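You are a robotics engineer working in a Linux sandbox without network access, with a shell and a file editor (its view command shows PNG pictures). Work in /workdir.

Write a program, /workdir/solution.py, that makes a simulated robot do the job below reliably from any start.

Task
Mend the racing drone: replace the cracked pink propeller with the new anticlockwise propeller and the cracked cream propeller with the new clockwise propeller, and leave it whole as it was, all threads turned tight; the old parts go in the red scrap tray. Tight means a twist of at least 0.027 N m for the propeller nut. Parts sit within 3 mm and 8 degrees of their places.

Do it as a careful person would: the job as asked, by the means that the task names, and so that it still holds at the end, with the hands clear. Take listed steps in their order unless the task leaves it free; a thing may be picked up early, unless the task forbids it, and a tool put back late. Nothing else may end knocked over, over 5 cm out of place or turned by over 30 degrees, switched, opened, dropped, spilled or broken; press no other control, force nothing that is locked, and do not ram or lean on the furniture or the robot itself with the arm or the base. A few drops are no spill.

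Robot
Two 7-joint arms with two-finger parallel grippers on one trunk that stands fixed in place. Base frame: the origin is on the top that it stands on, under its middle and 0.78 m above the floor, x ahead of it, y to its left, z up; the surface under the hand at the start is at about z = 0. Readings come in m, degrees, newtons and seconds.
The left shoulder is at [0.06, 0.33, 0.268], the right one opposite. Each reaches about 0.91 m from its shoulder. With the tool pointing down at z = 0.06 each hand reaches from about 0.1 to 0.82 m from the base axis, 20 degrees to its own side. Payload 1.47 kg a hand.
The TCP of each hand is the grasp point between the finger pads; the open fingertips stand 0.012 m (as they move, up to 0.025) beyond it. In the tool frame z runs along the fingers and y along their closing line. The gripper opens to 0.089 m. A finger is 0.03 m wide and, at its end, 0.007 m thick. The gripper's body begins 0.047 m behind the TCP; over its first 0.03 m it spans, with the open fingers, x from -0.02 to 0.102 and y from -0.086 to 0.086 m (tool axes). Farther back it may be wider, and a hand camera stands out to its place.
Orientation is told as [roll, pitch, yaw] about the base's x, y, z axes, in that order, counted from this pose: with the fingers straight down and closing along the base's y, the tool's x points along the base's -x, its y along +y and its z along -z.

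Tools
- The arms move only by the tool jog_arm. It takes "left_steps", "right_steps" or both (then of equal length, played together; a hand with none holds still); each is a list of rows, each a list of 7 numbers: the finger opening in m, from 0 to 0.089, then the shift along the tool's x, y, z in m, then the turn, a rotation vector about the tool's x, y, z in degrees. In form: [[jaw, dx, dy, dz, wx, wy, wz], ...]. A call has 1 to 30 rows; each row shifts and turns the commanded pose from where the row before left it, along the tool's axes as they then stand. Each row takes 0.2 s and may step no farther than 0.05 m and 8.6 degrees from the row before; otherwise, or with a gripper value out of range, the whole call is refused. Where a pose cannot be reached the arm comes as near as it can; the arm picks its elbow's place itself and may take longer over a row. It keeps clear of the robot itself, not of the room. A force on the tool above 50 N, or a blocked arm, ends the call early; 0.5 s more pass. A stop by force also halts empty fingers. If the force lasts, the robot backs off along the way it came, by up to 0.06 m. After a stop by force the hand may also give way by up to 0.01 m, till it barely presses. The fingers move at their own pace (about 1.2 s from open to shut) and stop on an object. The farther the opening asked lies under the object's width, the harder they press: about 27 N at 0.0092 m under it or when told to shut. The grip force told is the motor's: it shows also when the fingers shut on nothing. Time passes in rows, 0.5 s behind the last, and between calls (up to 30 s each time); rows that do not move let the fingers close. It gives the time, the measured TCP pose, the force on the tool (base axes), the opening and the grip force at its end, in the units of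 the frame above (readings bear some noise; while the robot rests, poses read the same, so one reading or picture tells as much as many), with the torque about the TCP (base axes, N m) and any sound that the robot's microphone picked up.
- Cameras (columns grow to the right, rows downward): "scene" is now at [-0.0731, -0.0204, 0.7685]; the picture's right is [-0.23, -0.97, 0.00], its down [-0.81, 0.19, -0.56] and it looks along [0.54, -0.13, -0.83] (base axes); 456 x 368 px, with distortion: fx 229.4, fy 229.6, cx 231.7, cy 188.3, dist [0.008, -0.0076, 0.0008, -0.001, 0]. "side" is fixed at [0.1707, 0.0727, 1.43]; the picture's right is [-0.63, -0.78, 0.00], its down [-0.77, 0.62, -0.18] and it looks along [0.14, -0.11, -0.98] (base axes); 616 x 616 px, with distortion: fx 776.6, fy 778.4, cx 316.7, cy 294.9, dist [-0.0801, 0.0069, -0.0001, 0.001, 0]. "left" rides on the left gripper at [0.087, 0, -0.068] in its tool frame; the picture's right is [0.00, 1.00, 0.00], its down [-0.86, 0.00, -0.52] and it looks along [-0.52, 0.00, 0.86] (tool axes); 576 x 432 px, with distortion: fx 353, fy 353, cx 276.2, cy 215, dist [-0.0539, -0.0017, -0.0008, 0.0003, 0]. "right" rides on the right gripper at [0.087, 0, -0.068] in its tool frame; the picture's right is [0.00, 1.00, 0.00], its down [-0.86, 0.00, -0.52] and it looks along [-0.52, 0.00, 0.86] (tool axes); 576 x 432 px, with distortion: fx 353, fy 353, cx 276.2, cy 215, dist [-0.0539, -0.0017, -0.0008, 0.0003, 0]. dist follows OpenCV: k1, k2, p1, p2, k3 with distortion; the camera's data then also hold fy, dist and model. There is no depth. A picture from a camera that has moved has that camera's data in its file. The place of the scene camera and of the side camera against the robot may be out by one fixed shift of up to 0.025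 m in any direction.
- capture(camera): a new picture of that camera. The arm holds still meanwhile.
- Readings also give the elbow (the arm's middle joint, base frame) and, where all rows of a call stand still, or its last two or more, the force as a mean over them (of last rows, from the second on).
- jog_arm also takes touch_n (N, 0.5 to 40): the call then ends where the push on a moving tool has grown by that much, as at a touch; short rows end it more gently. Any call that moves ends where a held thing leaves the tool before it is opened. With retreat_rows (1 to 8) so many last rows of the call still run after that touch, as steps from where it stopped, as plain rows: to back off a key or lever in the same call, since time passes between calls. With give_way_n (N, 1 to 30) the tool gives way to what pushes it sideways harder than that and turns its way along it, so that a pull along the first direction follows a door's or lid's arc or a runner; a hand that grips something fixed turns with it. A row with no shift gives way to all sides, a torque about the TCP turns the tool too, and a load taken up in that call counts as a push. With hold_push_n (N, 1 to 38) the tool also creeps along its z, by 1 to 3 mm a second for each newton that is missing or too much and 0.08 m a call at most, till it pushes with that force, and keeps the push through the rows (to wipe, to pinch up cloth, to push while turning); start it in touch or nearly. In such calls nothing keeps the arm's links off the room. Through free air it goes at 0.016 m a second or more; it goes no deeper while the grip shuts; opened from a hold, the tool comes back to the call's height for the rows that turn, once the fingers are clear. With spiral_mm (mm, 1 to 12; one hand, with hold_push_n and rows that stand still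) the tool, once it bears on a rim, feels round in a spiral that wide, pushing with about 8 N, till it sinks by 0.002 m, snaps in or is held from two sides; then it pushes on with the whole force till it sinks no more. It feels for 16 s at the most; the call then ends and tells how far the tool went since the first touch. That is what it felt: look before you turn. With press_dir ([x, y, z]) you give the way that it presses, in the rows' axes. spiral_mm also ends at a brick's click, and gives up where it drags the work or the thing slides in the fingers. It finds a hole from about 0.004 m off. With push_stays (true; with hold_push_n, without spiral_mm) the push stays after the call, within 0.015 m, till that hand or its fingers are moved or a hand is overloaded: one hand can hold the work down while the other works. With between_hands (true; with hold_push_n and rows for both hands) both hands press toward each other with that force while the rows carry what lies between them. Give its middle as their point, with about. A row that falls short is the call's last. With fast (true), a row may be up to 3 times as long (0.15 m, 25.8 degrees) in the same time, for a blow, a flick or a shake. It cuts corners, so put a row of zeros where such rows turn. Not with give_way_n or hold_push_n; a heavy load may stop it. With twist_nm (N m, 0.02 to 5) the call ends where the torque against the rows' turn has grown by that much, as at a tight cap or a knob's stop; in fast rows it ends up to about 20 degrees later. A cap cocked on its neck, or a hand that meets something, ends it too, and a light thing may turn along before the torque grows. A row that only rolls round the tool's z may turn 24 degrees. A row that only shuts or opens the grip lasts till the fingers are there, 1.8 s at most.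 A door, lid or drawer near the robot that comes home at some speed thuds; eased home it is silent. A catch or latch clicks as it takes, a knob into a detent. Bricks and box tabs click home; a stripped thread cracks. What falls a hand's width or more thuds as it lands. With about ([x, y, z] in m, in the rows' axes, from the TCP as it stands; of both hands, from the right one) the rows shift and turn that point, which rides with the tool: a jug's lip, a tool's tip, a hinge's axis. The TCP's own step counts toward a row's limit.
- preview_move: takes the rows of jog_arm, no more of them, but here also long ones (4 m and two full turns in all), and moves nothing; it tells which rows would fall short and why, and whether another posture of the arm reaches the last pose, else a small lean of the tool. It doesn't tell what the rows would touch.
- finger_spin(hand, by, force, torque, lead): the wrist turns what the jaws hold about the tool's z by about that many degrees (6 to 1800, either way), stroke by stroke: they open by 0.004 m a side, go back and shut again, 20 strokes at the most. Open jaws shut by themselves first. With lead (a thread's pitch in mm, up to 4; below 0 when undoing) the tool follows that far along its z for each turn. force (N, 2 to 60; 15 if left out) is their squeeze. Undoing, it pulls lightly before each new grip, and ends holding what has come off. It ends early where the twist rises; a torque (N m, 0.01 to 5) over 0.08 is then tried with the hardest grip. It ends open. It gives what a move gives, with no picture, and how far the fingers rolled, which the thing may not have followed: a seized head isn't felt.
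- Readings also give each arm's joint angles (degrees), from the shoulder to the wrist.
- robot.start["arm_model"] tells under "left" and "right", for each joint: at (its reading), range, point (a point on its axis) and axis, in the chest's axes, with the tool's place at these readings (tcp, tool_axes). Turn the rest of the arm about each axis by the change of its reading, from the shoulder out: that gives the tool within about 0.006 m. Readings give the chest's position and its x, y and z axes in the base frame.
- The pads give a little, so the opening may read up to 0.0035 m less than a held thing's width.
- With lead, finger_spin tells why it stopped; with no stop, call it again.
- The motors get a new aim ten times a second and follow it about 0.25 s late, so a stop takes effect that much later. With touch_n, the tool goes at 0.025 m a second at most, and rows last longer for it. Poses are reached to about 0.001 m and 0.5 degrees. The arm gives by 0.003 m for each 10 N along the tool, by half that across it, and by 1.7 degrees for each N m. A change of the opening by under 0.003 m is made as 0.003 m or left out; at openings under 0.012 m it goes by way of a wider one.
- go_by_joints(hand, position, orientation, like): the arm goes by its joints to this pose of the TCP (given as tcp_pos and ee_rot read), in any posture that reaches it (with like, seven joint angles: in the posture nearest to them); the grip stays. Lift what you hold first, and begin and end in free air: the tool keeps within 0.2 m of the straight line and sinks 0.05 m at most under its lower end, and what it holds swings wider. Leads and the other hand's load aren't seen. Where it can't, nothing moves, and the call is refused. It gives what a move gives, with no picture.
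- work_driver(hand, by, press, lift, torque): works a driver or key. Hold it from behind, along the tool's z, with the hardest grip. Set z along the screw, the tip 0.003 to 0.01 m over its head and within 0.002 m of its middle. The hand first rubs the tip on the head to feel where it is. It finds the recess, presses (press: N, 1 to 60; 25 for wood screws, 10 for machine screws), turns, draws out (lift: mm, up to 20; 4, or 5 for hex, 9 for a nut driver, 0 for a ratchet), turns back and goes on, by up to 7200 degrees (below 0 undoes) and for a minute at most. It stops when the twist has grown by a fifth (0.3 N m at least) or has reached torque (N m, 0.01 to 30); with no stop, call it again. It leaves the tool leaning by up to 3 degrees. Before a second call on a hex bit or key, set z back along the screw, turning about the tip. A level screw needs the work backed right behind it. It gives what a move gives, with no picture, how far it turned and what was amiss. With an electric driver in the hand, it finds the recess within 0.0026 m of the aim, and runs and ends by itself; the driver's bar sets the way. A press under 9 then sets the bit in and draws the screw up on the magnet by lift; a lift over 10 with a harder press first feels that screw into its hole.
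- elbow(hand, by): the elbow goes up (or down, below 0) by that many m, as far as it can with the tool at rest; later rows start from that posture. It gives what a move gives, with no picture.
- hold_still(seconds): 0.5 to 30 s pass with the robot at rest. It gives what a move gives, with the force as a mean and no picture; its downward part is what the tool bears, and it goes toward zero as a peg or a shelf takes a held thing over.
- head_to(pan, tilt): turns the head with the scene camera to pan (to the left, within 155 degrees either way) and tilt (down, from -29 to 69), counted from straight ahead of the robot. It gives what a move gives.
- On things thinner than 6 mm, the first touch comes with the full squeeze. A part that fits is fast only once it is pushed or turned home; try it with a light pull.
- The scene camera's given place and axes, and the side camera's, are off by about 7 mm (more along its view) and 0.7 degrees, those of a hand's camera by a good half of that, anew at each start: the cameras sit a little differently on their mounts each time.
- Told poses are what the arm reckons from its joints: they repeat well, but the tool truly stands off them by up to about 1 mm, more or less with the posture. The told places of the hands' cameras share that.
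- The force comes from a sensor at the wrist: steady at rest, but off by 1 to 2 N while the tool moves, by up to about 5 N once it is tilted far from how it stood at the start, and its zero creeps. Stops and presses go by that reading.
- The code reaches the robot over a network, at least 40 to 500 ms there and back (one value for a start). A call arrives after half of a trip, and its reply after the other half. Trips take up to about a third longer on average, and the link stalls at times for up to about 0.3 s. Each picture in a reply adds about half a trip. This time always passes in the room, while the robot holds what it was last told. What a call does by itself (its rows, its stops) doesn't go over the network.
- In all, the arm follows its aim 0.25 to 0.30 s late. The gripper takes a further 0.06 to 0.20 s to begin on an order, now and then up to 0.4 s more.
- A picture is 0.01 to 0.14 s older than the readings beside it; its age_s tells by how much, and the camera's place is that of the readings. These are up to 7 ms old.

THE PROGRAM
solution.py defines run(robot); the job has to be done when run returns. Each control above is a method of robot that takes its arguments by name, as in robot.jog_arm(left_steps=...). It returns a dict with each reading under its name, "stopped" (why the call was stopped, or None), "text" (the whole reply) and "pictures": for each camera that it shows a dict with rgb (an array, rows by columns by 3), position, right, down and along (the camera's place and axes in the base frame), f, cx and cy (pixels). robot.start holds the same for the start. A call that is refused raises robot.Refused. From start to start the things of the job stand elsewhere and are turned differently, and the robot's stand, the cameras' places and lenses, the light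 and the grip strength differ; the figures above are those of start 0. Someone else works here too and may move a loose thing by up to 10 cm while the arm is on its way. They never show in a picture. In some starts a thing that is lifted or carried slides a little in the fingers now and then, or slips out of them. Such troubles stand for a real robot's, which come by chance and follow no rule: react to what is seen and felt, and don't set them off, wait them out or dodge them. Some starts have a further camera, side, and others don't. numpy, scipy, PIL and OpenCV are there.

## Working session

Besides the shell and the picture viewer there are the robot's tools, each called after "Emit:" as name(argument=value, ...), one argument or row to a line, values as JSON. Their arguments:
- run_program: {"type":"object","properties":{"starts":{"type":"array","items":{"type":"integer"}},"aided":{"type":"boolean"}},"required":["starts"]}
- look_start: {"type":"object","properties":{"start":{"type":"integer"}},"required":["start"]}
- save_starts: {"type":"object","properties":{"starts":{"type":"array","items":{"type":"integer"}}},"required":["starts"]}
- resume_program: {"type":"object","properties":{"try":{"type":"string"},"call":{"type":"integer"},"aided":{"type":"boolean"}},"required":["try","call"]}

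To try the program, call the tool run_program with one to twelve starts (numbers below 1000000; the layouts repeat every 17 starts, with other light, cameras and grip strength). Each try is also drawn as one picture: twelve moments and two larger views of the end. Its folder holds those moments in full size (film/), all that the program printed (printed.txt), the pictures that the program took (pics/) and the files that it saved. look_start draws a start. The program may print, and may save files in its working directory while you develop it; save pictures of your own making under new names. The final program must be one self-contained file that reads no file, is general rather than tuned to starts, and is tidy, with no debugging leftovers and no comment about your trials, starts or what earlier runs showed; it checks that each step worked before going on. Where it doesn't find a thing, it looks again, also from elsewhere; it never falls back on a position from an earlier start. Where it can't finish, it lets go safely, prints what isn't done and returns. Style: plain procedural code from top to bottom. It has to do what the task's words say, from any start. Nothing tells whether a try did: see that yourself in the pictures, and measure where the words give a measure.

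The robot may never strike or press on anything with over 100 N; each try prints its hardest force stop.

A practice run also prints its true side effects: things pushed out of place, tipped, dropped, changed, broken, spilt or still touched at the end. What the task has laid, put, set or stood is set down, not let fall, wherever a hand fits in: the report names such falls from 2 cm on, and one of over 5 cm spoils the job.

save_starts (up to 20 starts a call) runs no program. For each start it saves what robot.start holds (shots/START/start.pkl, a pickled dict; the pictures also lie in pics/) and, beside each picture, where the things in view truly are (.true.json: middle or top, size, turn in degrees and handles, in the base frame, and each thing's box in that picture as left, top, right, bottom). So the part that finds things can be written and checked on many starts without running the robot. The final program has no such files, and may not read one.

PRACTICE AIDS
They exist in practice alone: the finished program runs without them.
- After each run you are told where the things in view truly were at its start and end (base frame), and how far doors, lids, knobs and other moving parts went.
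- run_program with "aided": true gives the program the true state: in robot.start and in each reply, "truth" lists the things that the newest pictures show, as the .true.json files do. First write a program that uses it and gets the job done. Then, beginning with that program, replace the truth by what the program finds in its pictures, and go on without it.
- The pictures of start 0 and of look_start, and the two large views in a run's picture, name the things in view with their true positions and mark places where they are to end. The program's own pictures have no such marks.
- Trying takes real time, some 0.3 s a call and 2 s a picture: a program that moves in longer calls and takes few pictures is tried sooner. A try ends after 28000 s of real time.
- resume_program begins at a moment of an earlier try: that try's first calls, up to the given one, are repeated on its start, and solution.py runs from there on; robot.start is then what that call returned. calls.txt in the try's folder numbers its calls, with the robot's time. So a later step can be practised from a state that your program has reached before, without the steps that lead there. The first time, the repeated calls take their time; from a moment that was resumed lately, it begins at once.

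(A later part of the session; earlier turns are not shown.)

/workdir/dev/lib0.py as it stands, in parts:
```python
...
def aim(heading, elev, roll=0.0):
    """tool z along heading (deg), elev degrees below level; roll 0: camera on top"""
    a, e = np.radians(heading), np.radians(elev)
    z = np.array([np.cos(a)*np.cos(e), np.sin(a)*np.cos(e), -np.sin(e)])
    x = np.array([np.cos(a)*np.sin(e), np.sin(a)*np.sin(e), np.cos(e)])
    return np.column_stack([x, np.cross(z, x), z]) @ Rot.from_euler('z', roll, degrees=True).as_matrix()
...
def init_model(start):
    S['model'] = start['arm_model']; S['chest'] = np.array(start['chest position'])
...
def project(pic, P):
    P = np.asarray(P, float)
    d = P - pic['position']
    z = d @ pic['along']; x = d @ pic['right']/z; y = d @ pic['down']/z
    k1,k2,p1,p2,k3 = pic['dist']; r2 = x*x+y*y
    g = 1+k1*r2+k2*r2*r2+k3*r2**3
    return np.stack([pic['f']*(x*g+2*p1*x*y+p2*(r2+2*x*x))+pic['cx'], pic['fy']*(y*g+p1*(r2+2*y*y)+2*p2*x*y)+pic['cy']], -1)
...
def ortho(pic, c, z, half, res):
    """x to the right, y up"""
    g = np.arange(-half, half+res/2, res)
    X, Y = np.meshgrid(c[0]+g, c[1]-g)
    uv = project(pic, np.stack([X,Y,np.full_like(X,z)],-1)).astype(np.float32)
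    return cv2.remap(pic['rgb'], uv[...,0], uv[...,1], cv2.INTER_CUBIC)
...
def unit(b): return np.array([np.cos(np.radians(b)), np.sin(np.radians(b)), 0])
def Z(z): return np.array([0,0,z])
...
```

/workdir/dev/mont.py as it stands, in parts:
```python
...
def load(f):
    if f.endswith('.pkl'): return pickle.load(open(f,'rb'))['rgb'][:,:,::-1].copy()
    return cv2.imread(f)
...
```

Emit:
run_program(
  starts=[0],
  aided=true,
)

```text
start 0: the program ran to its end; ended at 18 s after 15 calls; force stops 0; side effects: none; picture: runs/023_start0/film.png
truly, at the start (base frame, m): clockwise propeller middle [0.461, -0.05, 0.035], turned -90.0 degrees; anticlockwise propeller middle [0.52, 0.27, 0.024], turned -70.0 degrees; anticlockwise propeller middle [0.332, -0.046, 0.035], turned -90.0 degrees; clockwise propeller middle [0.561, 0.146, 0.024], turned -70.0 degrees; propeller nut middle [0.472, -0.056, 0.041], turned -90.0 degrees; propeller nut middle [0.473, -0.234, 0.041], turned -90.0 degrees; propeller nut middle [0.336, -0.058, 0.041], turned -90.0 degrees; propeller nut middle [0.339, -0.237, 0.041], turned -90.0 degrees; cracked pink propeller middle [0.483, -0.238, 0.035], turned -90.0 degrees; cracked cream propeller middle [0.346, -0.228, 0.035], turned -90.0 degrees; red scrap tray top [0.295, -0.505, 0.004], turned -90.0 degrees; soldering iron middle [0.663, -0.542, 0.113], turned -91.0 degrees; red scrap tray middle [0.295, -0.505, 0.013], turned -90.0 degrees; soldering iron cord middle [0.485, -0.627, 0.037]; coiled cable middle [0.688, -0.394, 0.467], turned -4.0 degrees; drinking glass middle [0.605, -0.438, 0.052], turned -90.0 degrees
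truly, at the end (base frame, m): clockwise propeller middle [0.461, -0.05, 0.035], turned -90.0 degrees; anticlockwise propeller middle [0.52, 0.27, 0.024], turned -70.0 degrees; anticlockwise propeller middle [0.332, -0.046, 0.035], turned -90.0 degrees; clockwise propeller middle [0.561, 0.146, 0.024], turned -70.0 degrees; propeller nut middle [0.472, -0.056, 0.041], turned -90.0 degrees; propeller nut middle [0.473, -0.234, 0.041], turned -90.0 degrees; propeller nut middle [0.336, -0.058, 0.041], turned -90.0 degrees; propeller nut middle [0.339, -0.237, 0.041], turned -90.0 degrees; cracked pink propeller middle [0.483, -0.238, 0.035], turned -90.0 degrees; cracked cream propeller middle [0.346, -0.228, 0.035], turned -90.0 degrees; red scrap tray top [0.295, -0.505, 0.004], turned -90.0 degrees; battery connector middle [0.415, -0.11, 0.055], turned to 67.1 degrees (shut 0.0, open 82.0); racing drone middle [0.403, -0.147, 0.047], turned -90.0 degrees; rear right motor middle [0.472, -0.056, 0.022], turned to -0.0 degrees (shut 0.0, open 360.0); front right motor middle [0.336, -0.058, 0.022], turned to -0.0 degrees (shut 0.0, open 360.0); silicone repair mat middle [0.433, -0.166, 0.004], turned -90.0 degrees
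truly, parts that move: battery connector turns from 0 (shut) to 82 (open) degrees: 67.1 at the start, 67.1 to 67.1 on the way, 67.1 at the end; rear right motor turns from 0 (shut) to 360 (open) degrees: -0 at the start, -0 to -0 on the way, -0 at the end; front right motor turns from 0 (shut) to 360 (open) degrees: -0 at the start, -0 to -0 on the way, -0 at the end
solution.py:155: UserWarning: Gimbal lock detected. Setting third angle to zero since it is not possible to uniquely determine all angles.
  r = goj(h,P,R); show(h,'',True)
 t 5.9 l [0.4199, -0.0998, 0.2997] [-88.0, 90.0, 31.8] F [0.5, 0.2, 0.1] T [0.02, 0.02, -0.1] w 0.0 g 21.1 [0.9, -8.7, 44.2, 142.4, 159.7, 49.6, -160.3] 
 t 14.3 l [0.4201, -0.1002, 0.2997] [90.0, -0.2, -149.9] F [0.7, 0.6, 0.0] T [0.0, 0.03, -0.16] w 0.0 g 22.3 [53.2, -6.1, -7.5, 141.7, 160.5, 47.1, -77.1] 
 t 17.2 l [0.4201, -0.1001, 0.3002] [-147.7, -90.0, 87.9] F [0.2, 0.6, 0.0] T [-0.01, 0.03, -0.09] w 0.0 g 22.3 [55.8, -6.2, -10.2, 141.8, 160.5, 47.1, 12.5]
```

```bash
cd /workdir; cat > dev/v1.py <<'E'
import sys; sys.path.insert(0,'dev')
from lib0 import *
ims=[]
for n in ('s0','s5','s6','s1'):
    pic=pickle.load(open('runs/023_start0/%s.pkl'%n,'rb'))
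    P=np.array([0.42,-0.1,0.3]); z=unit(-60); y=unit(30)
    a=np.arange(0.05,-0.35,-0.0005); b=np.arange(-0.12,0.12,0.0005)
    A,B=np.meshgrid(a,b)
    W=P+A[...,None]*z+B[...,None]*y
    uv=project(pic,W).astype(np.float32)
    im=cv2.remap(pic['rgb'],uv[...,0],uv[...,1],cv2.INTER_CUBIC)[:,:,::-1]
    im=(255*(im/255.)**0.6).astype(np.uint8).copy()
    for k in range(0,800,100): cv2.line(im,(k,0),(k,480),(0,255,255) if k==100 else (0,160,0),1)
    for k in range(40,480,100): cv2.line(im,(0,k),(800,k),(0,255,255) if k==240 else (0,160,0),1)
    ims.append(im)
cv2.imwrite('view/m.png',np.vstack([np.hstack(ims[:2]),np.hstack(ims[2:])]))
E
python3 dev/v1.py
```

```text
(no output)
```

View /workdir/view/m.png

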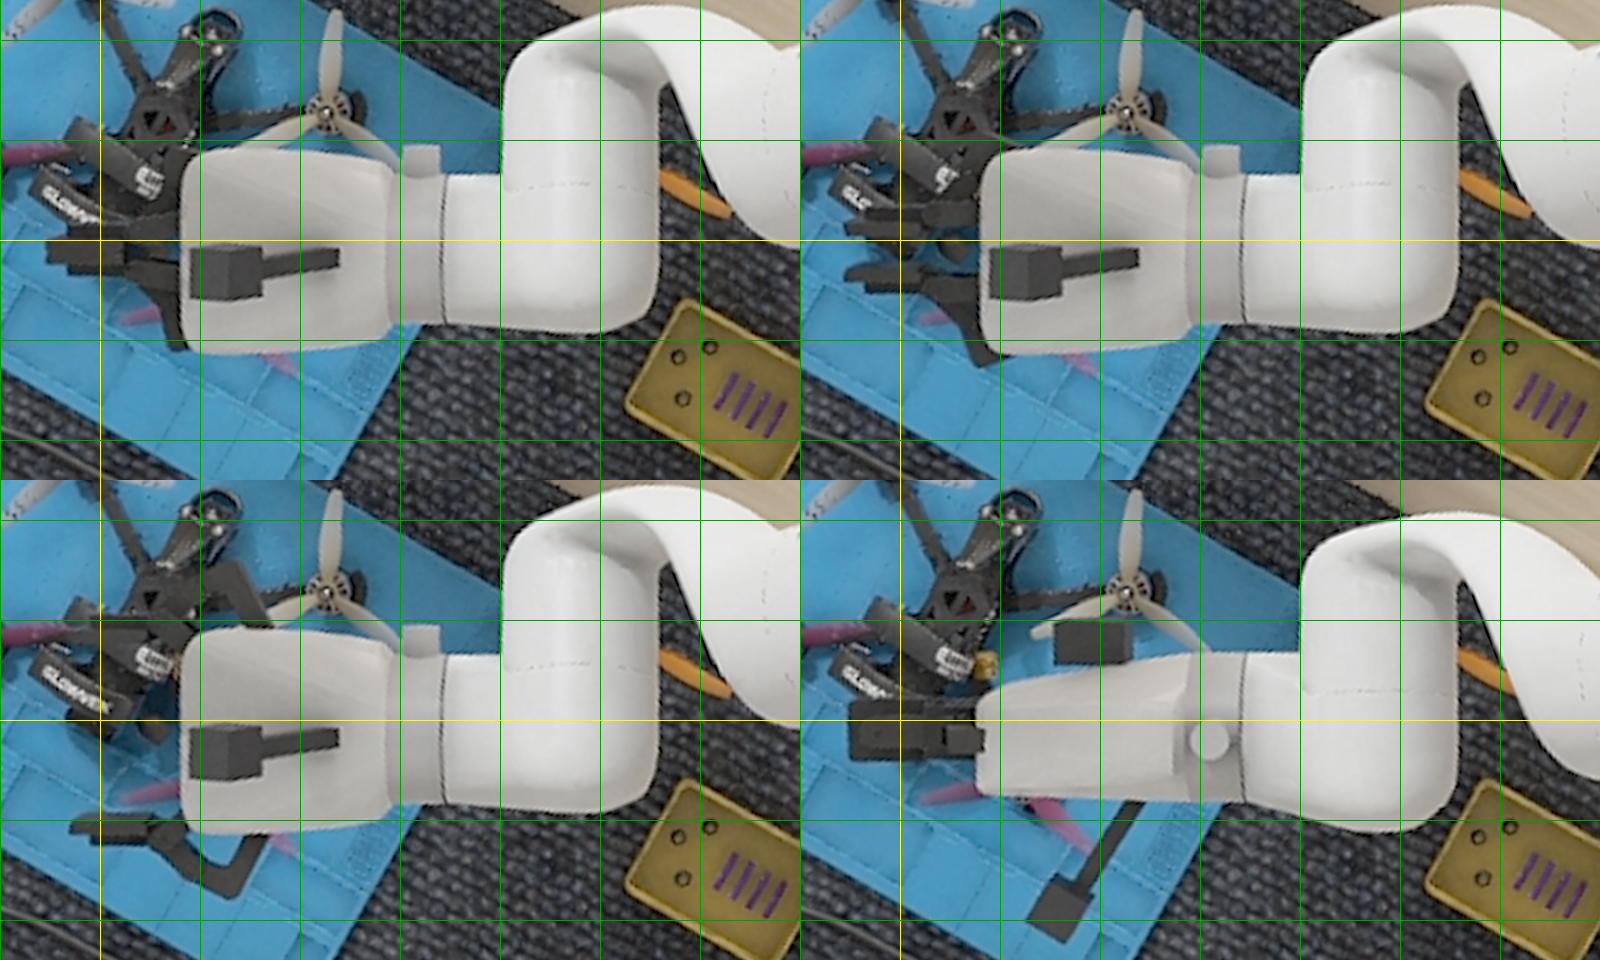

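```bash
cd /workdir; ls runs/005_start0/*.pkl runs/006_start0/*.pkl; python3 dev/mont.py runs/005_start0/*.pkl -c 3 -g 0.7; python3 - <<'E'
import json,glob,pickle
import numpy as np
for s in range(17):
    T={}
    for f in glob.glob(f'shots/{s}/pics/*.true.json'):
        d=json.load(open(f))
        for t in (d if isinstance(d,list) else d.get('things',d)):
            if 'centre' in t: T[(t['name'],tuple(np.round(t['centre'],2)))]=t
    st=pickle.load(open(f'shots/{s}/start.pkl','rb'))
    print(s,[(k[0][:14],T[k]['centre'][:2]) for k in T if k[0].startswith(('cracked','red scrap'))], st['chest position'], list(st['pictures']))
E
```

```text
runs/005_start0/b0.pkl
runs/005_start0/b1.pkl
runs/005_start0/b2.pkl
runs/005_start0/b3.pkl
runs/005_start0/s0.pkl
runs/005_start0/s1.pkl
runs/006_start0/c0.pkl
runs/006_start0/c1.pkl
runs/006_start0/c2.pkl
runs/006_start0/c3.pkl
runs/006_start0/c4.pkl
runs/006_start0/c5.pkl
runs/006_start0/c6.pkl
0 [('cracked pink p', [0.483, -0.238]), ('cracked cream ', [0.346, -0.228]), ('red scrap tray', [0.295, -0.505])] [0.0002, -0.0001, 0.2681] ['scene', 'right', 'left', 'side']
1 [('cracked pink p', [0.483, -0.338]), ('cracked cream ', [0.346, -0.328])] [-0.0, -0.0002, 0.2679] ['scene', 'right', 'left', 'side']
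2 [('cracked pink p', [0.483, -0.238]), ('cracked cream ', [0.346, -0.228])] [0.0001, -0.0, 0.268] ['scene', 'right', 'left', 'side']
3 [('cracked pink p', [0.433, -0.288]), ('cracked cream ', [0.296, -0.278])] [-0.0001, -0.0002, 0.268] ['scene', 'right', 'left', 'side']
4 [('cracked pink p', [0.433, -0.238]), ('cracked cream ', [0.296, -0.228])] [-0.0001, 0.0, 0.268] ['scene', 'right', 'left', 'side']
5 [('cracked pink p', [0.483, -0.238]), ('cracked cream ', [0.346, -0.228]), ('red scrap tray', [0.295, -0.505])] [-0.0002, -0.0, 0.2679] ['scene', 'right', 'left', 'side']
6 [('cracked pink p', [0.483, -0.338]), ('cracked cream ', [0.346, -0.328])] [0.0001, 0.0001, 0.268] ['scene', 'right', 'left', 'side']
7 [('cracked pink p', [0.483, -0.288]), ('cracked cream ', [0.346, -0.278])] [-0.0001, -0.0001, 0.268] ['scene', 'right', 'left', 'side']
8 [('cracked pink p', [0.433, -0.188]), ('cracked cream ', [0.296, -0.178])] [-0.0, -0.0001, 0.268] ['scene', 'right', 'left', 'side']
9 [('cracked pink p', [0.483, -0.288]), ('cracked cream ', [0.346, -0.278])] [0.0002, 0.0002, 0.2681] ['scene', 'right', 'left', 'side']
10 [('cracked pink p', [0.483, -0.238]), ('cracked cream ', [0.346, -0.228])] [0.0001, -0.0, 0.268] ['scene', 'right', 'left', 'side']
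11 [('cracked pink p', [0.483, -0.288]), ('cracked cream ', [0.346, -0.278]), ('red scrap tray', [0.295, -0.555])] [-0.0001, -0.0001, 0.2681] ['scene', 'right', 'left', 'side']
12 [('cracked pink p', [0.483, -0.338]), ('cracked cream ', [0.346, -0.328]), ('red scrap tray', [0.295, -0.605])] [0.0, 0.0001, 0.2678] ['scene', 'right', 'left', 'side']
13 [('cracked pink p', [0.483, -0.238]), ('cracked cream ', [0.346, -0.228])] [0.0, 0.0, 0.268] ['scene', 'right', 'left', 'side']
14 [('cracked pink p', [0.433, -0.338]), ('cracked cream ', [0.296, -0.328])] [-0.0003, 0.0, 0.2681] ['scene', 'right', 'left', 'side']
15 [('cracked pink p', [0.483, -0.288]), ('cracked cream ', [0.346, -0.278]), ('red scrap tray', [0.295, -0.555])] [-0.0001, 0.0001, 0.268] ['scene', 'right', 'left', 'side']
16 [('cracked pink p', [0.433, -0.388]), ('cracked cream ', [0.296, -0.378])] [-0.0001, 0.0001, 0.2679] ['scene', 'right', 'left', 'side']
```

View /workdir/view/m.png

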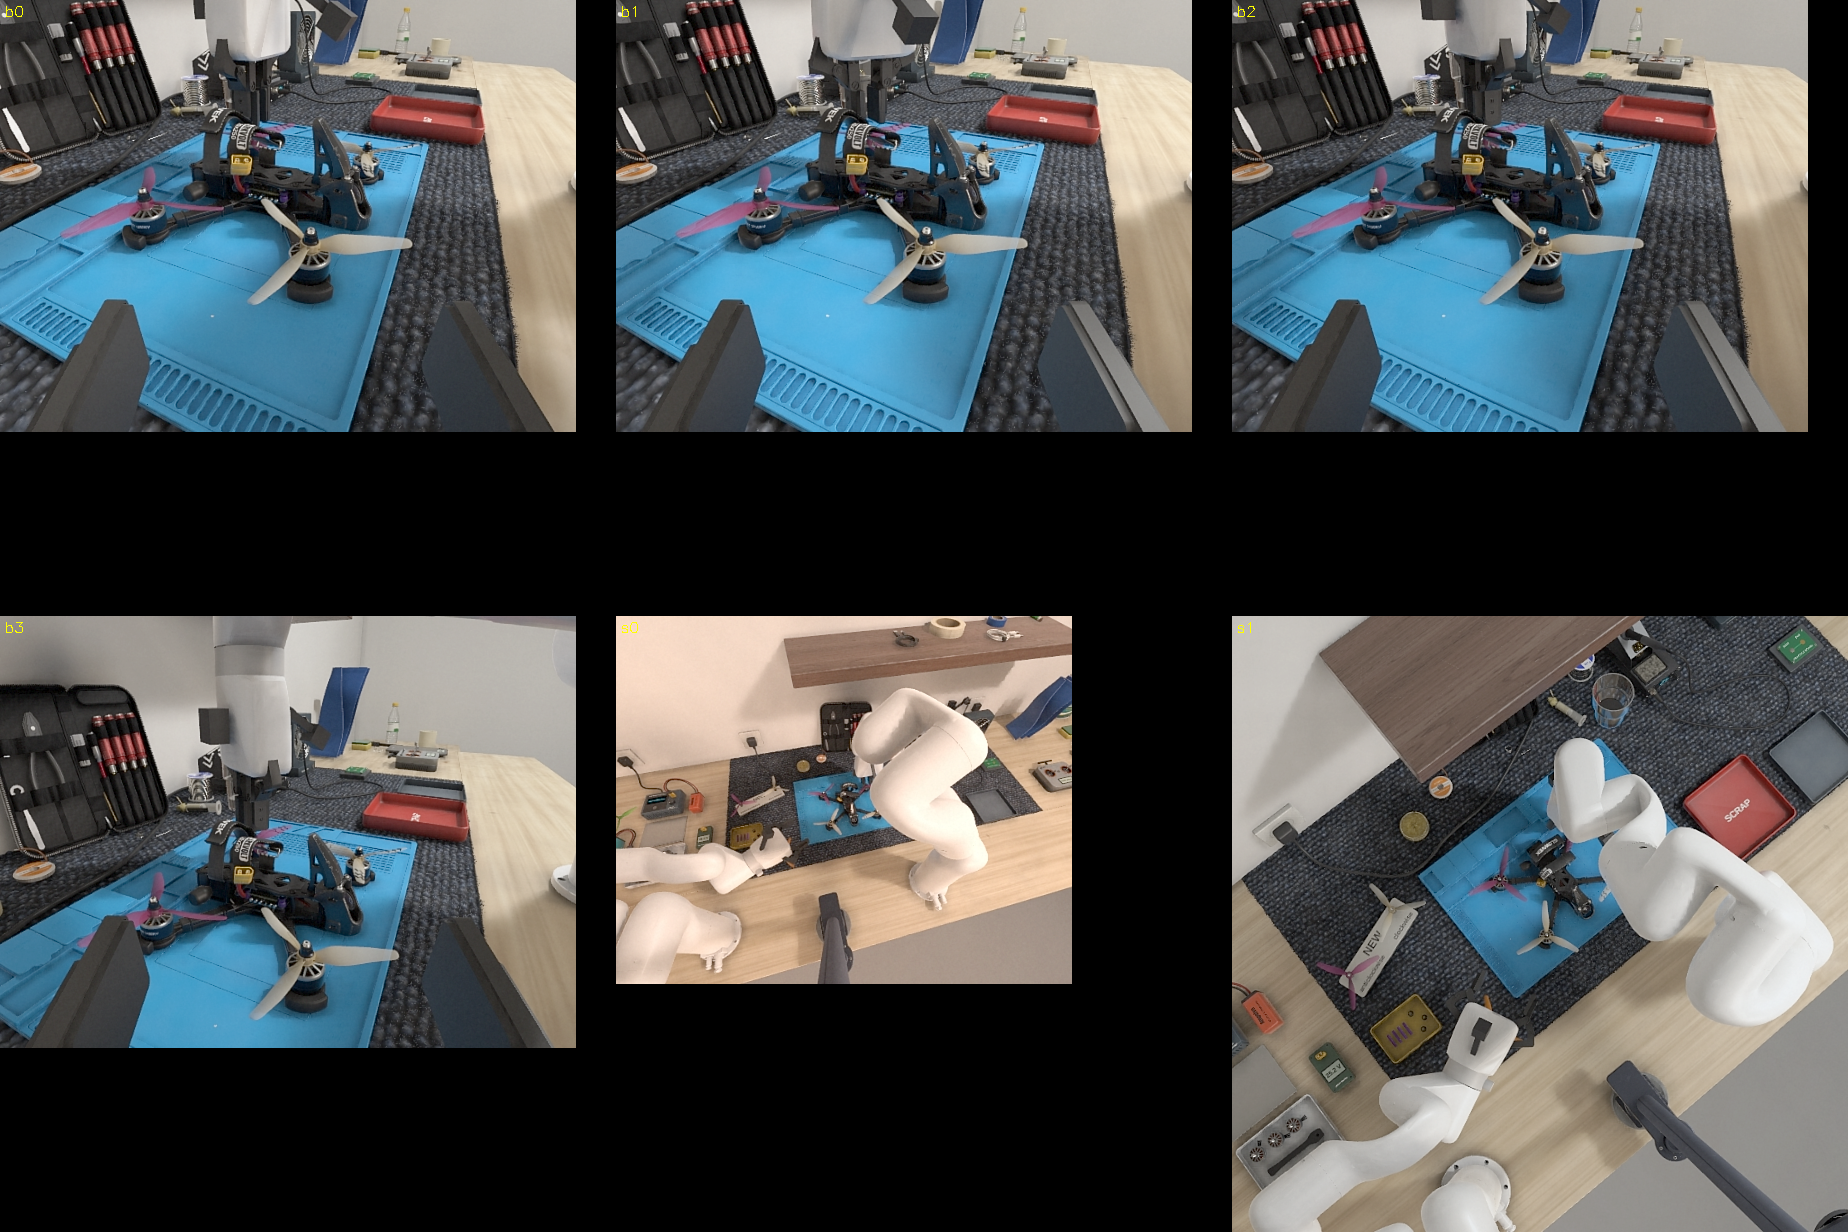

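```bash
cd /workdir; cat > dev/v2.py <<'E'
import sys; sys.path.insert(0,'dev')
from lib0 import *
pic=pickle.load(open('runs/005_start0/b3.pkl','rb'))
res=0.00025
xs=np.arange(0.28,0.52,res); zs=np.arange(0.12,0.0,-res)
X,Zz=np.meshgrid(xs,zs)
uv=project(pic,np.stack([X,np.full_like(X,-0.147),Zz],-1)).astype(np.float32)
im=cv2.remap(pic['rgb'],uv[...,0],uv[...,1],cv2.INTER_CUBIC)[:,:,::-1]
im=(255*(im/255.)**0.6).astype(np.uint8).copy()
for k in range(0,len(xs),80): cv2.line(im,(k,0),(k,len(zs)),(0,160,0),1); cv2.putText(im,'%.2f'%xs[k],(k+2,12),0,0.4,(0,255,255))
for k in range(0,len(zs),80): cv2.line(im,(0,k),(len(xs),k),(0,160,0),1); cv2.putText(im,'%.2f'%zs[k],(2,k+25),0,0.4,(0,255,255))
pic=pickle.load(open('runs/002_start0/r0.pkl','rb'))
out=[im]
o=ortho(pic,(0.40,-0.147),0.075,0.12,res)[:960,:960,::-1]
o=(255*(o/255.)**0.6).astype(np.uint8).copy()
for k in range(0,960,80): cv2.line(o,(k,0),(k,960),(0,160,0),1); cv2.line(o,(0,k),(960,k),(0,160,0),1)
cv2.imwrite('view/m.png',np.vstack([im[:,:960],o[200:760]]))
print(pic['position'])
E
python3 dev/v2.py
```

```text
[ 0.3138 -0.2317  0.2866]
```

View /workdir/view/m.png

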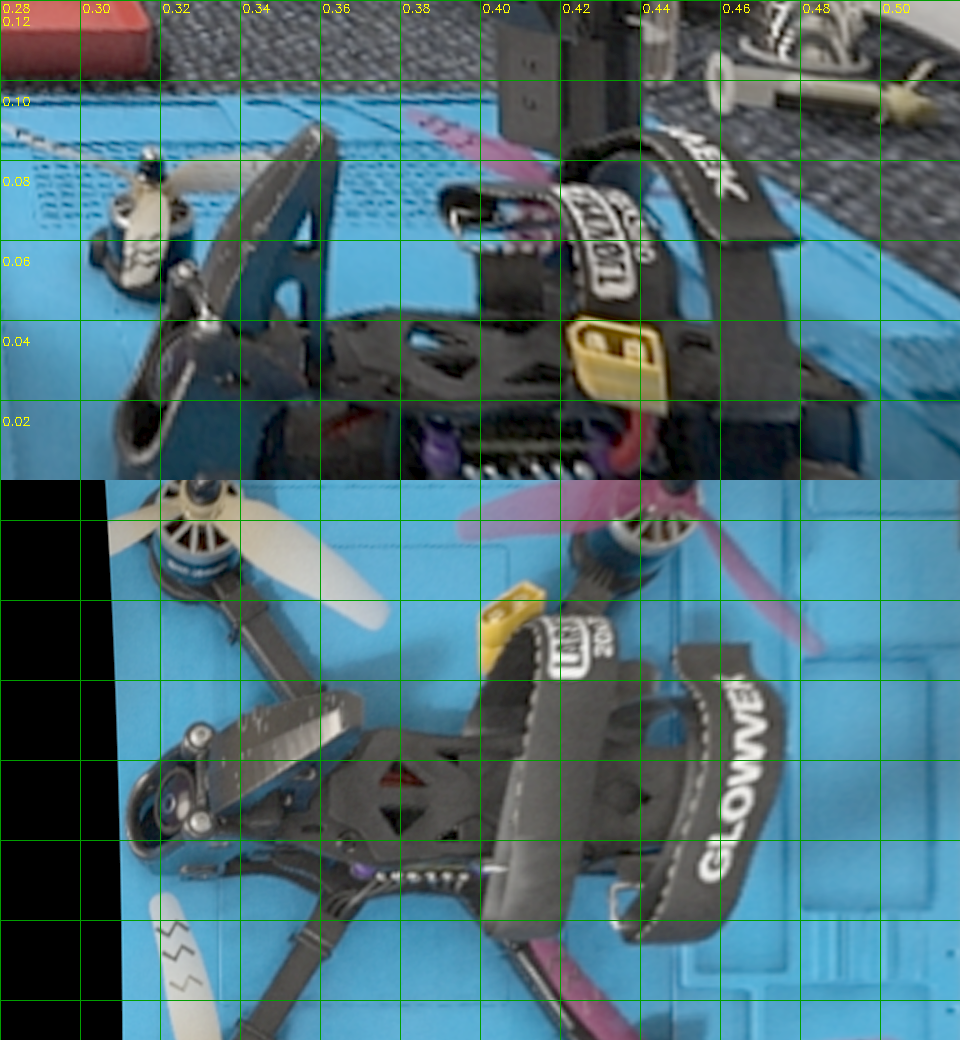

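```bash
cd /workdir; cat > dev/k3.py <<'E'
import sys; sys.path.insert(0,'dev')
from lib0 import *
import itertools
st=pickle.load(open('shots/0/start.pkl','rb')); init_model(st)
def boxpts(x0,x1,y0,y1,z0,z1,d=0.008):
    g=[np.linspace(a,b,max(2,int(np.ceil((b-a)/d))+1)) for a,b in ((x0,x1),(y0,y1),(z0,z1))]
    P=np.array(list(itertools.product(*g)))
    on=np.zeros(len(P),bool)
    for k in range(3): on|=(P[:,k]==g[k][0])|(P[:,k]==g[k][-1])
    return P[on]
TIP=np.vstack([boxpts(-.015,.015,-.008,.008,0.012,0.025)])
HAND=np.vstack([boxpts(-.015,.015,-.012,.012,-.012,.012),boxpts(-.015,.015,-.02,.02,-.03,-.012),boxpts(-.008,.008,-.052,.052,-.045,-.033),
  boxpts(-.024,.024,-.05,.05,-.07,-.04),boxpts(-.034,.034,-.05,.05,-.15,-.07,.012),boxpts(.07,.107,-.015,.015,-.1,-.06),boxpts(.03,.08,-.006,.006,-.125,-.09),boxpts(-.055,-.03,-.02,.02,-.118,-.075),
  boxpts(-.035,.035,-.035,.035,-.28,-.15,.02)])
BOX=[(.345,.366,-.155,-.139,0,.089),(.33,.35,-.155,-.139,0,.07),(.308,.35,-.165,-.129,0,.048),(.402,.43,-.192,-.11,0.03,.073),(.435,.476,-.193,-.118,0.03,.091),(.33,.49,-.168,-.126,0,.038),
 (.59,.8,-.3,0.0,0,.2),(-1,1,-1,1,-1,.004)]
MOT={'pink':np.array([.473,-.234,0]),'cream':np.array([.339,-.237,0]),'p2':np.array([.472,-.056,0]),'c2':np.array([.336,-.058,0])}
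def dbox(P,b):
    lo=np.array(b[::2]); hi=np.array(b[1::2]); return np.linalg.norm(np.maximum(0,np.maximum(lo-P,P-hi)),axis=1).min()
def dcyl(P,c,r,z0,z1):
    a=np.maximum(0,np.hypot(P[:,0]-c[0],P[:,1]-c[1])-r); b=np.maximum(0,np.maximum(z0-P[:,2],P[:,2]-z1)); return np.hypot(a,b).min()
def clear(name,th,r,hd,e,roll,tz=0.028):
    M=MOT[name]; R=aim(hd,e,roll); p=M+r*unit(th)+Z(tz)-0.025*R[:,2]
    P=HAND@R.T+p; T=TIP@R.T+p; A=np.vstack([P,T])
    d={'drone':min(dbox(A,b) for b in BOX)}
    d['right']=min(dcyl(A,M,.026,.04,.08),dcyl(A,M,.034,.075,.1),dcyl(A,M,.06,.095,.35))
    d['props']=min(min(dcyl(P,MOT[k],.065,.03,.04),dcyl(A,MOT[k],.015,0,.047)) for k in MOT if k!=name)
    return d,p,R
if __name__=='__main__':
  for name in ('cream','pink'):
    res=[]
    for th in range(0,360,10):
      for hd in range(-130,-9,10):
        if np.cos(np.radians(hd-th-180))<0.2: continue
        for e in (25,35,45,55,65):
          for roll in range(-180,180,30):
            d,p,R=clear(name,th,0.057,hd,e,roll)
            res.append((min(d['drone'],d['right'],d['props']+0.005),th,hd,e,roll,d))
    res.sort(key=lambda t:-t[0])
    print(name)
    for hd in range(-130,-9,10):
        for t in [t for t in res if t[2]==hd][:3]: print(round(t[0],4),t[1:5],{k:round(v,3) for k,v in t[5].items()})
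E
time python3 dev/k3.py
```

```text
cream
0.0 (0, -130, 25, -180) {'drone': np.float64(0.0), 'right': np.float64(0.021), 'props': np.float64(0.0)}
0.0 (0, -130, 25, -150) {'drone': np.float64(0.0), 'right': np.float64(0.018), 'props': np.float64(0.0)}
0.0 (0, -130, 25, -120) {'drone': np.float64(0.0), 'right': np.float64(0.02), 'props': np.float64(0.0)}
0.0 (0, -120, 25, -180) {'drone': np.float64(0.0), 'right': np.float64(0.021), 'props': np.float64(0.0)}
0.0 (0, -120, 25, -150) {'drone': np.float64(0.0), 'right': np.float64(0.017), 'props': np.float64(0.0)}
0.0 (0, -120, 25, -120) {'drone': np.float64(0.0), 'right': np.float64(0.019), 'props': np.float64(0.0)}
0.0 (0, -110, 25, -180) {'drone': np.float64(0.0), 'right': np.float64(0.02), 'props': np.float64(0.0)}
0.0 (0, -110, 25, -150) {'drone': np.float64(0.0), 'right': np.float64(0.017), 'props': np.float64(0.0)}
0.0 (0, -110, 25, -120) {'drone': np.float64(0.0), 'right': np.float64(0.018), 'props': np.float64(0.0)}
0.0 (10, -100, 25, -180) {'drone': np.float64(0.0), 'right': np.float64(0.02), 'props': np.float64(0.0)}
0.0 (10, -100, 25, -150) {'drone': np.float64(0.0), 'right': np.float64(0.017), 'props': np.float64(0.0)}
0.0 (10, -100, 25, -120) {'drone': np.float64(0.0), 'right': np.float64(0.018), 'props': np.float64(0.0)}
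0.0 (20, -90, 25, -180) {'drone': np.float64(0.0), 'right': np.float64(0.02), 'props': np.float64(0.0)}
0.0 (20, -90, 25, -150) {'drone': np.float64(0.0), 'right': np.float64(0.017), 'props': np.float64(0.0)}
0.0 (20, -90, 25, -120) {'drone': np.float64(0.0), 'right': np.float64(0.018), 'props': np.float64(0.0)}
0.0043 (150, -80, 35, 90) {'drone': np.float64(0.006), 'right': np.float64(0.004), 'props': np.float64(0.0)}
0.0036 (140, -80, 35, -120) {'drone': np.float64(0.004), 'right': np.float64(0.005), 'props': np.float64(0.0)}
0.0036 (140, -80, 35, 60) {'drone': np.float64(0.004), 'right': np.float64(0.005), 'props': np.float64(0.0)}
0.0076 (170, -70, 25, 30) {'drone': np.float64(0.008), 'right': np.float64(0.01), 'props': np.float64(0.003)}
0.0073 (180, -70, 35, 120) {'drone': np.float64(0.007), 'right': np.float64(0.01), 'props': np.float64(0.026)}
0.007 (160, -70, 45, -180) {'drone': np.float64(0.008), 'right': np.float64(0.007), 'props': np.float64(0.022)}
0.0122 (150, -60, 35, 120) {'drone': np.float64(0.012), 'right': np.float64(0.018), 'props': np.float64(0.011)}
0.0122 (160, -60, 35, 120) {'drone': np.float64(0.012), 'right': np.float64(0.017), 'props': np.float64(0.02)}
0.0122 (170, -60, 35, 120) {'drone': np.float64(0.012), 'right': np.float64(0.015), 'props': np.float64(0.026)}
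0.0138 (140, -50, 35, -90) {'drone': np.float64(0.015), 'right': np.float64(0.014), 'props': np.float64(0.018)}
0.0138 (140, -50, 35, 90) {'drone': np.float64(0.015), 'right': np.float64(0.014), 'props': np.float64(0.027)}
0.0122 (140, -50, 35, 120) {'drone': np.float64(0.012), 'right': np.float64(0.019), 'props': np.float64(0.013)}
0.0147 (140, -40, 35, -90) {'drone': np.float64(0.015), 'right': np.float64(0.015), 'props': np.float64(0.024)}
0.0147 (140, -40, 35, 90) {'drone': np.float64(0.015), 'right': np.float64(0.015), 'props': np.float64(0.036)}
0.0138 (150, -40, 35, 90) {'drone': np.float64(0.015), 'right': np.float64(0.014), 'props': np.float64(0.042)}
0.0147 (150, -30, 35, -90) {'drone': np.float64(0.015), 'right': np.float64(0.015), 'props': np.float64(0.024)}
0.0147 (150, -30, 35, 90) {'drone': np.float64(0.015), 'right': np.float64(0.015), 'props': np.float64(0.057)}
0.0138 (160, -30, 35, -90) {'drone': np.float64(0.015), 'right': np.float64(0.014), 'props': np.float64(0.025)}
0.0147 (160, -20, 35, -90) {'drone': np.float64(0.015), 'right': np.float64(0.015), 'props': np.float64(0.037)}
0.0147 (160, -20, 35, 90) {'drone': np.float64(0.015), 'right': np.float64(0.015), 'props': np.float64(0.082)}
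0.0138 (150, -20, 35, 90) {'drone': np.float64(0.015), 'right': np.float64(0.014), 'props': np.float64(0.074)}
0.0147 (170, -10, 35, -90) {'drone': np.float64(0.015), 'right': np.float64(0.015), 'props': np.float64(0.062)}
0.0147 (170, -10, 35, 90) {'drone': np.float64(0.015), 'right': np.float64(0.015), 'props': np.float64(0.098)}
0.0138 (160, -10, 35, 90) {'drone': np.float64(0.015), 'right': np.float64(0.014), 'props': np.float64(0.088)}
pink
0.0 (0, -130, 25, -180) {'drone': np.float64(0.0), 'right': np.float64(0.021), 'props': np.float64(0.044)}
0.0 (0, -130, 25, -150) {'drone': np.float64(0.0), 'right': np.float64(0.018), 'props': np.float64(0.045)}
0.0 (0, -130, 25, -120) {'drone': np.float64(0.0), 'right': np.float64(0.02), 'props': np.float64(0.04)}
0.0 (0, -120, 25, -180) {'drone': np.float64(0.0), 'right': np.float64(0.021), 'props': np.float64(0.025)}
0.0 (0, -120, 25, -150) {'drone': np.float64(0.0), 'right': np.float64(0.017), 'props': np.float64(0.034)}
0.0 (0, -120, 25, -120) {'drone': np.float64(0.0), 'right': np.float64(0.019), 'props': np.float64(0.023)}
0.0 (0, -110, 25, -180) {'drone': np.float64(0.0), 'right': np.float64(0.02), 'props': np.float64(0.009)}
0.0 (0, -110, 25, -150) {'drone': np.float64(0.0), 'right': np.float64(0.017), 'props': np.float64(0.018)}
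0.0 (0, -110, 25, -120) {'drone': np.float64(0.0), 'right': np.float64(0.018), 'props': np.float64(0.012)}
0.0027 (50, -100, 45, 60) {'drone': np.float64(0.003), 'right': np.float64(0.005), 'props': np.float64(0.0)}
0.0014 (50, -100, 25, 90) {'drone': np.float64(0.001), 'right': np.float64(0.022), 'props': np.float64(0.0)}
0.0004 (50, -100, 25, 60) {'drone': np.float64(0.0), 'right': np.float64(0.021), 'props': np.float64(0.0)}
0.0 (20, -90, 25, -180) {'drone': np.float64(0.0), 'right': np.float64(0.02), 'props': np.float64(0.0)}
0.0 (20, -90, 25, -150) {'drone': np.float64(0.0), 'right': np.float64(0.017), 'props': np.float64(0.0)}
0.0 (20, -90, 25, -120) {'drone': np.float64(0.0), 'right': np.float64(0.018), 'props': np.float64(0.0)}
0.0 (30, -80, 25, -180) {'drone': np.float64(0.0), 'right': np.float64(0.02), 'props': np.float64(0.0)}
0.0 (30, -80, 25, -150) {'drone': np.float64(0.0), 'right': np.float64(0.017), 'props': np.float64(0.0)}
0.0 (30, -80, 25, -120) {'drone': np.float64(0.0), 'right': np.float64(0.018), 'props': np.float64(0.0)}
0.0 (40, -70, 25, -180) {'drone': np.float64(0.0), 'right': np.float64(0.02), 'props': np.float64(0.0)}
0.0 (40, -70, 25, -150) {'drone': np.float64(0.0), 'right': np.float64(0.017), 'props': np.float64(0.0)}
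0.0 (40, -70, 25, -120) {'drone': np.float64(0.0), 'right': np.float64(0.018), 'props': np.float64(0.0)}
0.0 (50, -60, 25, -180) {'drone': np.float64(0.0), 'right': np.float64(0.02), 'props': np.float64(0.0)}
0.0 (50, -60, 25, -150) {'drone': np.float64(0.0), 'right': np.float64(0.017), 'props': np.float64(0.0)}
0.0 (50, -60, 25, -120) {'drone': np.float64(0.0), 'right': np.float64(0.018), 'props': np.float64(0.0)}
0.0 (60, -50, 25, -180) {'drone': np.float64(0.0), 'right': np.float64(0.02), 'props': np.float64(0.0)}
0.0 (60, -50, 25, -150) {'drone': np.float64(0.0), 'right': np.float64(0.017), 'props': np.float64(0.0)}
0.0 (60, -50, 25, -120) {'drone': np.float64(0.0), 'right': np.float64(0.018), 'props': np.float64(0.0)}
0.001 (200, -40, 45, 120) {'drone': np.float64(0.001), 'right': np.float64(0.004), 'props': np.float64(0.0)}
0.0 (70, -40, 25, -180) {'drone': np.float64(0.0), 'right': np.float64(0.02), 'props': np.float64(0.0)}
0.0 (70, -40, 25, -150) {'drone': np.float64(0.0), 'right': np.float64(0.017), 'props': np.float64(0.0)}
0.0039 (210, -30, 45, 120) {'drone': np.float64(0.01), 'right': np.float64(0.004), 'props': np.float64(0.0)}
0.0038 (200, -30, 45, 120) {'drone': np.float64(0.004), 'right': np.float64(0.005), 'props': np.float64(0.0)}
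0.0036 (220, -30, 35, 120) {'drone': np.float64(0.004), 'right': np.float64(0.01), 'props': np.float64(0.0)}
0.005 (190, -20, 45, -60) {'drone': np.float64(0.006), 'right': np.float64(0.005), 'props': np.float64(0.0)}
0.005 (190, -20, 45, 120) {'drone': np.float64(0.006), 'right': np.float64(0.005), 'props': np.float64(0.0)}
0.005 (190, -20, 45, 150) {'drone': np.float64(0.012), 'right': np.float64(0.02), 'props': np.float64(0.0)}
0.005 (170, -10, 55, -180) {'drone': np.float64(0.006), 'right': np.float64(0.009), 'props': np.float64(0.0)}
0.005 (180, -10, 25, -30) {'drone': np.float64(0.005), 'right': np.float64(0.024), 'props': np.float64(0.0)}
0.005 (180, -10, 35, -60) {'drone': np.float64(0.008), 'right': np.float64(0.019), 'props': np.float64(0.0)}
real	0m22.449s
user	0m22.339s
sys	0m0.096s
```

```bash
cd /workdir; cat > dev/k4.py <<'E'
import sys; sys.path.insert(0,'dev')
from k3 import *
import k3
from scipy.optimize import minimize
k3.BOX[6]=(.6,.8,-.3,0.0,0,.03)
def clear2(name,th,r,hd,e,roll,tz):
    M=MOT[name]; R=aim(hd,e,roll); p=M+r*unit(th)+Z(tz)-0.025*R[:,2]
    P=HAND@R.T+p; T=TIP@R.T+p; A=np.vstack([P,T])
    d={'drone':min(dbox(A,b) for b in k3.BOX)}
    d['right']=min(dcyl(A,M,.026,.04,.08),dcyl(A,M,.034,.075,.1),dcyl(A,M,.06,.095,.35))
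    d['mot']=min(min(dcyl(A,MOT[k],.015,0,.039),dcyl(A,MOT[k],.005,0,.047)) for k in MOT if k!=name)
    d['disc']=min(dcyl(P,MOT[k],.065,.03,.04) for k in MOT if k!=name)
    return d
rng=np.random.default_rng(0)
for hd in (-110,-100,-90,-80,-50,-40,-30,-20,-10):
    res=[]
    def f(x):
        d=clear2('pink',x[0],0.058,hd,x[1],x[2],0.031); return -min(d['drone'],d['right'],d['mot'],d['disc']+0.008)
    X=np.c_[hd+180+rng.uniform(-70,70,1500),rng.uniform(20,70,1500),rng.uniform(-180,180,1500)]
    v=np.array([f(x) for x in X])
    for i in np.argsort(v)[:5]:
        o=minimize(f,X[i],method='Nelder-Mead',options=dict(maxfev=150,initial_simplex=X[i]+np.vstack([np.zeros(3),np.diag([6,4,10])])))
        res.append((o.fun,o.x))
    res.sort(key=lambda t:t[0])
    for v,x in res[:3]: print(hd,round(-v,4),x.round(0),{k:round(float(v),3) for k,v in clear2('pink',x[0],0.058,hd,x[1],x[2],0.031).items()})
E
time python3 dev/k4.py
```

```text
-110 0.0154 [34. 40. 55.] {'drone': 0.015, 'right': 0.015, 'mot': 0.052, 'disc': 0.01}
-110 0.0147 [ 43.  32. -68.] {'drone': 0.015, 'right': 0.015, 'mot': 0.033, 'disc': 0.007}
-110 0.014 [  29.   33. -103.] {'drone': 0.014, 'right': 0.014, 'mot': 0.045, 'disc': 0.006}
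-100 0.008 [ 51.  33. -81.] {'drone': 0.009, 'right': 0.013, 'mot': 0.02, 'disc': 0.0}
-100 0.008 [ 47.  34. -81.] {'drone': 0.012, 'right': 0.01, 'mot': 0.024, 'disc': 0.0}
-100 0.008 [22. 27. -9.] {'drone': 0.008, 'right': 0.015, 'mot': 0.033, 'disc': 0.0}
-90 0.0054 [ 50.  33. -88.] {'drone': 0.005, 'right': 0.01, 'mot': 0.008, 'disc': 0.0}
-90 0.0054 [ 51.  35. -84.] {'drone': 0.005, 'right': 0.007, 'mot': 0.01, 'disc': 0.0}
-90 0.0047 [ 39.  26. -82.] {'drone': 0.005, 'right': 0.013, 'mot': 0.005, 'disc': 0.0}
-80 0.0 [40. 30. 91.] {'drone': 0.0, 'right': 0.006, 'mot': 0.006, 'disc': 0.0}
-80 0.0 [50. 33. 91.] {'drone': 0.0, 'right': 0.008, 'mot': 0.009, 'disc': 0.0}
-80 0.0 [ 55.  62. 148.] {'drone': 0.0, 'right': 0.0, 'mot': 0.028, 'disc': 0.02}
-50 0.0 [120.  44. 166.] {'drone': 0.0, 'right': 0.02, 'mot': 0.0, 'disc': 0.0}
-50 0.0 [173.  27. -77.] {'drone': 0.0, 'right': 0.02, 'mot': 0.026, 'disc': 0.0}
-50 0.0 [167.  37.  62.] {'drone': 0.0, 'right': 0.005, 'mot': 0.028, 'disc': 0.0}
-40 0.0 [ 88.  32. -12.] {'drone': 0.0, 'right': 0.012, 'mot': 0.026, 'disc': 0.0}
-40 0.0 [188.  22. -11.] {'drone': 0.0, 'right': 0.021, 'mot': 0.0, 'disc': 0.0}
-40 0.0 [ 179.   33. -126.] {'drone': 0.0, 'right': 0.009, 'mot': 0.004, 'disc': 0.0}
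-30 0.008 [210.  43. 126.] {'drone': 0.011, 'right': 0.01, 'mot': 0.009, 'disc': 0.0}
-30 0.008 [200.  47. 127.] {'drone': 0.01, 'right': 0.008, 'mot': 0.017, 'disc': 0.0}
-30 0.008 [203.  45. 128.] {'drone': 0.009, 'right': 0.011, 'mot': 0.013, 'disc': 0.0}
-20 0.008 [196.  47. 143.] {'drone': 0.014, 'right': 0.016, 'mot': 0.018, 'disc': 0.0}
-20 0.008 [210.  45. 145.] {'drone': 0.01, 'right': 0.014, 'mot': 0.013, 'disc': 0.0}
-20 0.008 [190.  44. 166.] {'drone': 0.008, 'right': 0.019, 'mot': 0.017, 'disc': 0.0}
-10 0.008 [199.  43.  28.] {'drone': 0.013, 'right': 0.008, 'mot': 0.012, 'disc': 0.0}
-10 0.008 [199.  50. 174.] {'drone': 0.011, 'right': 0.014, 'mot': 0.018, 'disc': 0.0}
-10 0.008 [193.  47. 143.] {'drone': 0.016, 'right': 0.017, 'mot': 0.011, 'disc': 0.0}
real	0m18.230s
user	0m18.168s
sys	0m0.126s
```

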